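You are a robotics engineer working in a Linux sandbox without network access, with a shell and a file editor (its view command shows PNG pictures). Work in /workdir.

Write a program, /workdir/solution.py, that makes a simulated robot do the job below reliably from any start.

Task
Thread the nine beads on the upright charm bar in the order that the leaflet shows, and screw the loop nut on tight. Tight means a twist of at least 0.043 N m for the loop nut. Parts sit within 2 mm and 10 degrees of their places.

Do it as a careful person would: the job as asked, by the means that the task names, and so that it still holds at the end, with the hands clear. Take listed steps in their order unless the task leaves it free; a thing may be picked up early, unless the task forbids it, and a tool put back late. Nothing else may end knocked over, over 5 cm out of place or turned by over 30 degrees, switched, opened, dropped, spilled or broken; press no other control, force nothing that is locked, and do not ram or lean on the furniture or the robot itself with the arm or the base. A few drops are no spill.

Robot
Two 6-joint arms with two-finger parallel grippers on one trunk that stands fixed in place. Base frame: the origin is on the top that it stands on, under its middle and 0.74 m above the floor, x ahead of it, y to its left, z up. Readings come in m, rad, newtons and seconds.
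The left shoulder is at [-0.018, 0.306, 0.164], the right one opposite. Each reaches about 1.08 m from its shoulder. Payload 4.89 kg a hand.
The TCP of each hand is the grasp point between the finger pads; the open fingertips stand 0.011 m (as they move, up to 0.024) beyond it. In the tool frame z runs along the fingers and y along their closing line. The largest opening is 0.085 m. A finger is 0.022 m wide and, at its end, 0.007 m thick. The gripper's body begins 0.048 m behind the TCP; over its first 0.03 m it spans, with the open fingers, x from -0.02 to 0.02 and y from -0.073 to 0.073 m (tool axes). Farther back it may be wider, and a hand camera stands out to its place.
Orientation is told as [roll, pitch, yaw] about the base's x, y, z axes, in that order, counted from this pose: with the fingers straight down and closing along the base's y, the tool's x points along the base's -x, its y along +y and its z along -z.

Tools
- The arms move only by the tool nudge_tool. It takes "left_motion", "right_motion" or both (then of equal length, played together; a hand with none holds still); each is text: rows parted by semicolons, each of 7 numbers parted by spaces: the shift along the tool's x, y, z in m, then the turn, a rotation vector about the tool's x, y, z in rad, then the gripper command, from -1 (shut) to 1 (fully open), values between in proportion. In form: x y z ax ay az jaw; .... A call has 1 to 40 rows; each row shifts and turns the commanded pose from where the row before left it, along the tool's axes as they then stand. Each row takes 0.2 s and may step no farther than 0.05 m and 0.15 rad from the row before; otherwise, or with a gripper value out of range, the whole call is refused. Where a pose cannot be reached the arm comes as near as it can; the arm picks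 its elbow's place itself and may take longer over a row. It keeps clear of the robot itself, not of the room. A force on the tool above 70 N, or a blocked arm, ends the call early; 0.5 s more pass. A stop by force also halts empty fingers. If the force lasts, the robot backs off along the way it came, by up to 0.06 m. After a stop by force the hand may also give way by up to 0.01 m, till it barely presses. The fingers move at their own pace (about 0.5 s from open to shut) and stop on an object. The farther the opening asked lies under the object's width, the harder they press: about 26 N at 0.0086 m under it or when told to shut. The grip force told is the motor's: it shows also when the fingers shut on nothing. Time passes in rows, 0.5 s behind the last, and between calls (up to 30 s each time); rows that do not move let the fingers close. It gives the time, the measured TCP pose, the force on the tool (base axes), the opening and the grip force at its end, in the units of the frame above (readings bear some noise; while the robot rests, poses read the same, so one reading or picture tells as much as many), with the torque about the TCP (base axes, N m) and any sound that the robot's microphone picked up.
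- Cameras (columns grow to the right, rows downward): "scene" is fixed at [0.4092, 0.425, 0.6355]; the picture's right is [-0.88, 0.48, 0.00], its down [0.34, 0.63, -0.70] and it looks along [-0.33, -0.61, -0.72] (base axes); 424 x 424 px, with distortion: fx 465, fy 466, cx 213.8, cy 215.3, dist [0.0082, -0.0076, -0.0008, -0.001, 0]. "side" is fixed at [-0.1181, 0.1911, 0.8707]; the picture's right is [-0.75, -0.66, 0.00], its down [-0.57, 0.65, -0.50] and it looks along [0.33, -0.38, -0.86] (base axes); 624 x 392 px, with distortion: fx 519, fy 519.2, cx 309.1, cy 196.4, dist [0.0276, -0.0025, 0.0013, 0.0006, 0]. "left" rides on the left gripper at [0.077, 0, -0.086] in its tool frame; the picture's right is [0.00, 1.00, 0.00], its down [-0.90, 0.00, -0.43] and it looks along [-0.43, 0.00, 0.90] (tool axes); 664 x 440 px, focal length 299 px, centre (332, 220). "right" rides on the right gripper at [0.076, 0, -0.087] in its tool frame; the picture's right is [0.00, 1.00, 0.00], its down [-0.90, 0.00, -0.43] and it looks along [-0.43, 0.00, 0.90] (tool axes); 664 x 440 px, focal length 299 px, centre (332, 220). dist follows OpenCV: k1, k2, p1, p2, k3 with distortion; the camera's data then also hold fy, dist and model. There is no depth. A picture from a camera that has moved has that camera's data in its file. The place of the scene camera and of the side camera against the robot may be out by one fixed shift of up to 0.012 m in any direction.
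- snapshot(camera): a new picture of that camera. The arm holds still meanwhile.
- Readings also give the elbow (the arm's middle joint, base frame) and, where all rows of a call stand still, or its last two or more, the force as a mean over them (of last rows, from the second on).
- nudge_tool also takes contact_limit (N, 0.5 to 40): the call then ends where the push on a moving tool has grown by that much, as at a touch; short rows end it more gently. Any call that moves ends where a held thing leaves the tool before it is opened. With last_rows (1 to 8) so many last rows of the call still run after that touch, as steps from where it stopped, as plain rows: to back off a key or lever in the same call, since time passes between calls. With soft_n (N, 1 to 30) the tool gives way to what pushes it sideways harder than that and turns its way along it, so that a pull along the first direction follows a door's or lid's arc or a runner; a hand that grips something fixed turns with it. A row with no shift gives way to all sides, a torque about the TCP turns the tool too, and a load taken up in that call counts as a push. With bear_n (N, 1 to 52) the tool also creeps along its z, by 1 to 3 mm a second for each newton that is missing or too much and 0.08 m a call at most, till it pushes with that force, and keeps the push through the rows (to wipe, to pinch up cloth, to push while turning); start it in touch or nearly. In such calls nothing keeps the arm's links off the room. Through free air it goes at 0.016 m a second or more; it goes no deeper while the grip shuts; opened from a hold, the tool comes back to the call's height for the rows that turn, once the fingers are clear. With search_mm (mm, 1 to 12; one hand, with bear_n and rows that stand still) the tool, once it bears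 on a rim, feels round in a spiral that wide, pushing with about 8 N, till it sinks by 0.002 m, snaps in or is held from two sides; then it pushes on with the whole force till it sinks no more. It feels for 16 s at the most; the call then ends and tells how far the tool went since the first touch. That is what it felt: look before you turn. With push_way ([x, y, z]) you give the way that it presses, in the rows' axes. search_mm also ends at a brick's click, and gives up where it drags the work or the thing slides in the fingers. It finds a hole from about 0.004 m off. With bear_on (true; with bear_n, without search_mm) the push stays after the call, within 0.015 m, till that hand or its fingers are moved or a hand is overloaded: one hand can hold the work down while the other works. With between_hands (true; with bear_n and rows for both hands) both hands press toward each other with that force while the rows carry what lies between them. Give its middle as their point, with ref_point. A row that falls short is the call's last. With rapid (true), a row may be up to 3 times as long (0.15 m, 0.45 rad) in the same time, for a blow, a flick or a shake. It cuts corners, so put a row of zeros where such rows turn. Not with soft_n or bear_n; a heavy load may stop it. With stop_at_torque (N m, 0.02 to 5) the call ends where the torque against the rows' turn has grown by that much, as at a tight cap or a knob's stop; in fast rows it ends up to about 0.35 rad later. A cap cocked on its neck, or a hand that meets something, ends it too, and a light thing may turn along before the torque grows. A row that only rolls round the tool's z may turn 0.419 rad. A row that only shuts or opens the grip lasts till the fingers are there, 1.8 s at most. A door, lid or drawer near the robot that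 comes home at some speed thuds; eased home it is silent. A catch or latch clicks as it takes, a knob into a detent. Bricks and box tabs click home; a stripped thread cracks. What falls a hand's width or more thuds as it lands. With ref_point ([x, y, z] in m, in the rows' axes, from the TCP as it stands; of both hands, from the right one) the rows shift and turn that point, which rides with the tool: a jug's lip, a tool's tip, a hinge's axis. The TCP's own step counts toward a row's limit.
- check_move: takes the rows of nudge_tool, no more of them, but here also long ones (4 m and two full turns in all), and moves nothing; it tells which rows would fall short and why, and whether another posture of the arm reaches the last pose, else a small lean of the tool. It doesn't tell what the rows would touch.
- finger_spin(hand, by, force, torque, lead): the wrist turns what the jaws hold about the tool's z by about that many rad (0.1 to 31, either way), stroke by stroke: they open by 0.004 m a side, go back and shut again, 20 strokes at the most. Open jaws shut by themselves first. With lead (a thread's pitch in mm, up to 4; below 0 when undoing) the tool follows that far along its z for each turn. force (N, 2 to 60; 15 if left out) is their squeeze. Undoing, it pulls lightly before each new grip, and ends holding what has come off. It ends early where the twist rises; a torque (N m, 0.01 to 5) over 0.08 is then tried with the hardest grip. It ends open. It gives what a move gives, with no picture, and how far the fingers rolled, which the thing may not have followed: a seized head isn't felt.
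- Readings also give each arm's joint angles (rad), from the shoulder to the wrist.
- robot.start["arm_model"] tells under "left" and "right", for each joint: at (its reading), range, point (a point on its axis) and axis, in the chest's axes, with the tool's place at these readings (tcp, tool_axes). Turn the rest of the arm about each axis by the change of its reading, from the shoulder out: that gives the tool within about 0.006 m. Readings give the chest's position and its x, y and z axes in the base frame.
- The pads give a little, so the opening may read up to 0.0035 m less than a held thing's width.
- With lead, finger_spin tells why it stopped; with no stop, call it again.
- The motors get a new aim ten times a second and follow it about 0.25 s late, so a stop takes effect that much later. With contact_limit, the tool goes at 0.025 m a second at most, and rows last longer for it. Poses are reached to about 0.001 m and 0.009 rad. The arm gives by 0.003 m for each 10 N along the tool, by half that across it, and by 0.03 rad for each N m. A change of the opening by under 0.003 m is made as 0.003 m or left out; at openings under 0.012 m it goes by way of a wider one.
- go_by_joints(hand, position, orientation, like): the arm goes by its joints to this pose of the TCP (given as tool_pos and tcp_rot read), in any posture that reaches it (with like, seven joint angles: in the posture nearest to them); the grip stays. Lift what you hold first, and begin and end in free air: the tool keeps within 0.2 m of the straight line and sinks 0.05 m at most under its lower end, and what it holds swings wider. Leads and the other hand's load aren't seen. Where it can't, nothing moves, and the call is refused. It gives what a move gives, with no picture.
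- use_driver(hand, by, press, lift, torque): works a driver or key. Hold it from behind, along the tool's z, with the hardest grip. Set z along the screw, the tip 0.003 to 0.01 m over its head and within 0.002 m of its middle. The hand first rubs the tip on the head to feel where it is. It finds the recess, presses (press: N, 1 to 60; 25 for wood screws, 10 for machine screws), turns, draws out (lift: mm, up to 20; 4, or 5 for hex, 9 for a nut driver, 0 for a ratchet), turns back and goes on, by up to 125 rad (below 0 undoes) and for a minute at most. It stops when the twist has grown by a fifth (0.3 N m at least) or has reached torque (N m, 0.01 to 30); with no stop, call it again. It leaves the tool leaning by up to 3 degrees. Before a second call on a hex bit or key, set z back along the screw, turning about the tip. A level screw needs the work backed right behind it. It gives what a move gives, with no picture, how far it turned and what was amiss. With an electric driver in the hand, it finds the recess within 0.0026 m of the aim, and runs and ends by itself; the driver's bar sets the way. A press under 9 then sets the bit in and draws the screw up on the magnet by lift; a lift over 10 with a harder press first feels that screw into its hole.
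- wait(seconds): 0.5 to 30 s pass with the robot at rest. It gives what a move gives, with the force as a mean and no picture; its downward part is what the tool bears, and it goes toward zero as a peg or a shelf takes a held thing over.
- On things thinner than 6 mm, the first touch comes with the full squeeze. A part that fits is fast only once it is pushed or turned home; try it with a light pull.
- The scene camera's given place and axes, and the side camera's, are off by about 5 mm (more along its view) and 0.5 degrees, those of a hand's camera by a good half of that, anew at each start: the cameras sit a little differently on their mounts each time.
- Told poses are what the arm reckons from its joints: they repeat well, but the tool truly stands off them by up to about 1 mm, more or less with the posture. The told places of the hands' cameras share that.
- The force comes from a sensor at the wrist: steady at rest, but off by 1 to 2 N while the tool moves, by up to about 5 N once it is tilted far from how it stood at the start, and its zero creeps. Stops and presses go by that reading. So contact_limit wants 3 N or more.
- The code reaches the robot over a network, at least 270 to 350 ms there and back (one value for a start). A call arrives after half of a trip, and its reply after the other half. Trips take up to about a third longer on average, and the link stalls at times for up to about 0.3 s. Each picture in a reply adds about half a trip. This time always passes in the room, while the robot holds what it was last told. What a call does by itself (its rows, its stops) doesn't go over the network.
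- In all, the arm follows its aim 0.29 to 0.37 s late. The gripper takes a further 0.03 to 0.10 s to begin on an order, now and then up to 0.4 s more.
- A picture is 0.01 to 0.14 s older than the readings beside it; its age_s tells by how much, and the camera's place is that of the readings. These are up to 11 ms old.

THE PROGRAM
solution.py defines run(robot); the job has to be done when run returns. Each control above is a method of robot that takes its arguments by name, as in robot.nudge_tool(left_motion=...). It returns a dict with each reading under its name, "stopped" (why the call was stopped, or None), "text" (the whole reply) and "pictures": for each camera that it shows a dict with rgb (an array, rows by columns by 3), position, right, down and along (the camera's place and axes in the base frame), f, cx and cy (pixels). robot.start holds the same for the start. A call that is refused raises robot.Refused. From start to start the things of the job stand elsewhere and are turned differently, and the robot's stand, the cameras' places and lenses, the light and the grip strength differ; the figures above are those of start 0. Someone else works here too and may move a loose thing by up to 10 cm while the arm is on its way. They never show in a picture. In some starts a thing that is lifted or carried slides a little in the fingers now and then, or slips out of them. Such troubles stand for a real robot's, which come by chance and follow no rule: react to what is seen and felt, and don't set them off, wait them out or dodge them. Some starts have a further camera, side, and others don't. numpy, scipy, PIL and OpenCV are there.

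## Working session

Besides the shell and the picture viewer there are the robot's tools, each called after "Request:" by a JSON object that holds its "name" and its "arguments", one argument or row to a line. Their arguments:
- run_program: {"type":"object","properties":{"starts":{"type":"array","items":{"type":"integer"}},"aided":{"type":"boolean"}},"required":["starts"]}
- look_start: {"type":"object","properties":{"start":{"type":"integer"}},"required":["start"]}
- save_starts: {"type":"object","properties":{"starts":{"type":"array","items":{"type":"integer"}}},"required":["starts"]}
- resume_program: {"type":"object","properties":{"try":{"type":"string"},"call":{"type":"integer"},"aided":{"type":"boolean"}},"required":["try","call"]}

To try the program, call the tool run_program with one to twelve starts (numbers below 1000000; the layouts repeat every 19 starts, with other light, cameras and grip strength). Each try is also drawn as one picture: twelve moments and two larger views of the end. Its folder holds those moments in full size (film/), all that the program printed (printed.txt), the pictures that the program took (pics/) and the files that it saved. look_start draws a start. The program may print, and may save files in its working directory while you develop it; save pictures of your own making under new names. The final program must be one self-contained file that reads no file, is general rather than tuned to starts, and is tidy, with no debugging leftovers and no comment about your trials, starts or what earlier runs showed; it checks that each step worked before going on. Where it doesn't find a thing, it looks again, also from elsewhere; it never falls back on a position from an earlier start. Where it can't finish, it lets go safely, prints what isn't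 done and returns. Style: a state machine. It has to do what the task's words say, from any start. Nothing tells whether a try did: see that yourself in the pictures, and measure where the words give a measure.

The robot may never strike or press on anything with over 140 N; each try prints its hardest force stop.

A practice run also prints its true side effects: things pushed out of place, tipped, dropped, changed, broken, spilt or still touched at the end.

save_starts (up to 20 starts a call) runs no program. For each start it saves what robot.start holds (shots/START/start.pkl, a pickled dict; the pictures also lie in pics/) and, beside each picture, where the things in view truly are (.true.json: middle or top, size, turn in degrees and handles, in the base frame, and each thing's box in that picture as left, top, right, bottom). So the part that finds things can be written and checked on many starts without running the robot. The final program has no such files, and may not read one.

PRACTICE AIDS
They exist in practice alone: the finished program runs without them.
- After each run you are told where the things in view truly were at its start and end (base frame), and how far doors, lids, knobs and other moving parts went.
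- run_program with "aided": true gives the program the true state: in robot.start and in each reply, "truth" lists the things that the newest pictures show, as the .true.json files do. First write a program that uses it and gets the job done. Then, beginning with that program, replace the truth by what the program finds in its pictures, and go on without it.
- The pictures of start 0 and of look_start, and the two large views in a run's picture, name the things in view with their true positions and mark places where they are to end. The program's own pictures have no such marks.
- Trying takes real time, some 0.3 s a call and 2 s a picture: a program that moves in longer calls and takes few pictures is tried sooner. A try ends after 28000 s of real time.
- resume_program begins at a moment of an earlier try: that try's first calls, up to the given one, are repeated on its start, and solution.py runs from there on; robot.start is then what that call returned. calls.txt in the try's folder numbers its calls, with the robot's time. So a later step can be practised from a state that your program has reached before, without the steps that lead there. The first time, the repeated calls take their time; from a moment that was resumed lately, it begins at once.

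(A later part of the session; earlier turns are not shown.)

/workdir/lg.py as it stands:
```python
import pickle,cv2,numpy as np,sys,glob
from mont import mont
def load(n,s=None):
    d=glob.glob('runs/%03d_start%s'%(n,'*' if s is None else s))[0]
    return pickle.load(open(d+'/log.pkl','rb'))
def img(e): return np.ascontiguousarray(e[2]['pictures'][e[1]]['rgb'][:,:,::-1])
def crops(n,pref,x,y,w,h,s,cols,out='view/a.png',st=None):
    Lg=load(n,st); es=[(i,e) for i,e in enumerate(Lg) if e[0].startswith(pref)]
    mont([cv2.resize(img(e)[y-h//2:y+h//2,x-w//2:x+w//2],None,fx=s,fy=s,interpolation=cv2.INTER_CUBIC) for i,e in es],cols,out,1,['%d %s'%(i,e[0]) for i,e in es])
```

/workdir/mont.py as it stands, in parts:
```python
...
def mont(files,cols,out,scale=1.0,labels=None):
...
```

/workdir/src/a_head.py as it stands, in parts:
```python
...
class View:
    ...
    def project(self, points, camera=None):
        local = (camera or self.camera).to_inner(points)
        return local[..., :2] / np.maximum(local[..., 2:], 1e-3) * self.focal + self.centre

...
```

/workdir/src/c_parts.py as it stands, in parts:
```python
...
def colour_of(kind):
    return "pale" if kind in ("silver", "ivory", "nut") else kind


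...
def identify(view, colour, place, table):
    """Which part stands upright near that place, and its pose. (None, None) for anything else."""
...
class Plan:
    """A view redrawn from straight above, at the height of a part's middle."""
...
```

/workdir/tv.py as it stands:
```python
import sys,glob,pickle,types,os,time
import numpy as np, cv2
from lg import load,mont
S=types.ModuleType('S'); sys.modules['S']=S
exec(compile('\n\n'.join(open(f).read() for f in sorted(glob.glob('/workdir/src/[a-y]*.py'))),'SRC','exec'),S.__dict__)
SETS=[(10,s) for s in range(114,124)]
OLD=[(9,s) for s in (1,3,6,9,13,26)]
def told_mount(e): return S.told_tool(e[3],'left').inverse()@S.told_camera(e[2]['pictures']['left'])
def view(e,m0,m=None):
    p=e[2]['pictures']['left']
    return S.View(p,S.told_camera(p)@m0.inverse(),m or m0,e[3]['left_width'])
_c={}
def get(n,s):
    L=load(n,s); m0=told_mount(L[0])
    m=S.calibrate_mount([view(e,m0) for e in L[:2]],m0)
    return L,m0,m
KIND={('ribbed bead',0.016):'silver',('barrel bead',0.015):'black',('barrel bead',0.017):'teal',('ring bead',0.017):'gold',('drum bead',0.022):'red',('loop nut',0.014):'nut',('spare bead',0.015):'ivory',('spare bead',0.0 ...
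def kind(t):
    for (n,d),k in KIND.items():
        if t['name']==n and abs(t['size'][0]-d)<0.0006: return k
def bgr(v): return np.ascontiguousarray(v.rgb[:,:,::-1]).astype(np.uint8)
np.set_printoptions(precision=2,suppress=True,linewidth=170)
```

View /workdir/view/a.png

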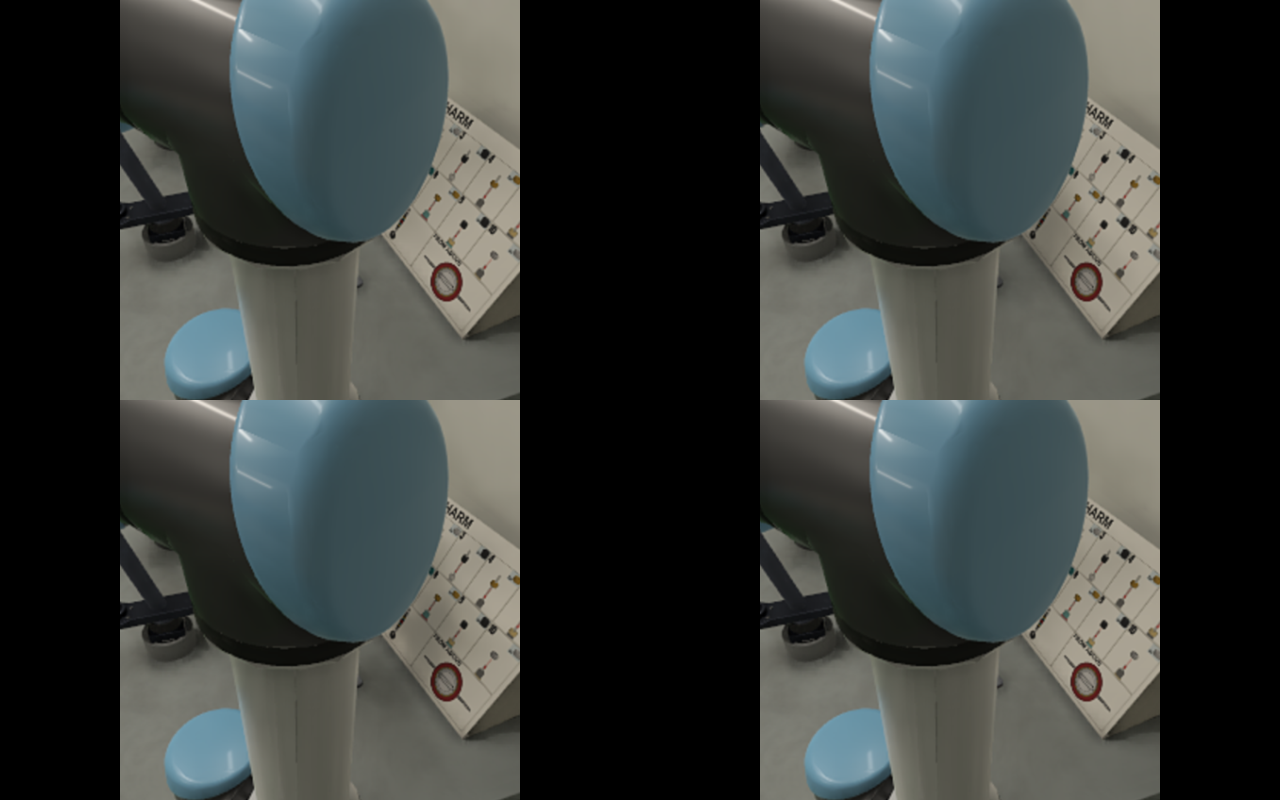

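```bash
cd /workdir && cat > t10.py <<'E'
from tv import *
from collections import Counter
Cn=Counter(); ims=[]
for n,s in OLD:
    L,m0,m=get(n,s); v=view(L[0],m0,m); P=S.Plan(v,(0.04,-0.42),(0.44,0.3)); z=0.071; out=[]
    for e in L:
        if e[0].startswith('at'):
            k=e[0].split()[1]; v=view(e,m0,m); c=v.tool.origin
            T=min([t for t in e[2]['truth'] if kind(t)==k],key=lambda t:np.linalg.norm(t['centre']-c))
            r,p=S.identify(v,S.colour_of(k),c[:2],P.commonest); Cn[(k,r)]+=1
            if p is not None: out.append(np.abs(p.origin-T['centre'])[:2].max()*1000)
        if e[0].startswith('after') and s in (1,3,13):
            k=e[0].split()[1]; v=view(e,m0,m); z+=S.SIZES[k][1]; c=v.project([*v.tool.origin[:2],0.125]).astype(int)
            ims.append(cv2.resize(bgr(v)[c[1]-55:c[1]+65,c[0]-30:c[0]+30],None,fx=2.4,fy=2.4,interpolation=cv2.INTER_CUBIC))
    print(s,np.array(out))
print(Cn); mont(ims,9,'view/a.png')
E
python3 t10.py
```

```text
1 [2.45 1.39 1.74 1.36 1.3  1.66 0.97 1.66 0.66]
3 [0.55 0.77 0.6  0.57 1.34 0.74 0.29 1.35 0.2  1.6 ]
6 [0.18 0.69 1.67 0.92 0.32 0.22 1.5  0.82 1.11 2.07]
9 [0.81 0.39 0.26 0.55 0.24 0.47 0.34 0.61 0.34 0.88]
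13 [0.68 0.93 0.94 0.53 0.24 1.02 0.23 0.52 0.79 0.23]
26 [1.31 0.4  0.95 0.47 0.44 0.77 0.98 0.4  1.13 0.76]
Counter({('gold', 'gold'): 13, ('silver', 'silver'): 12, ('teal', 'teal'): 12, ('black', 'black'): 10, ('red', 'red'): 6, ('nut', 'nut'): 6, ('black', None): 2})
```

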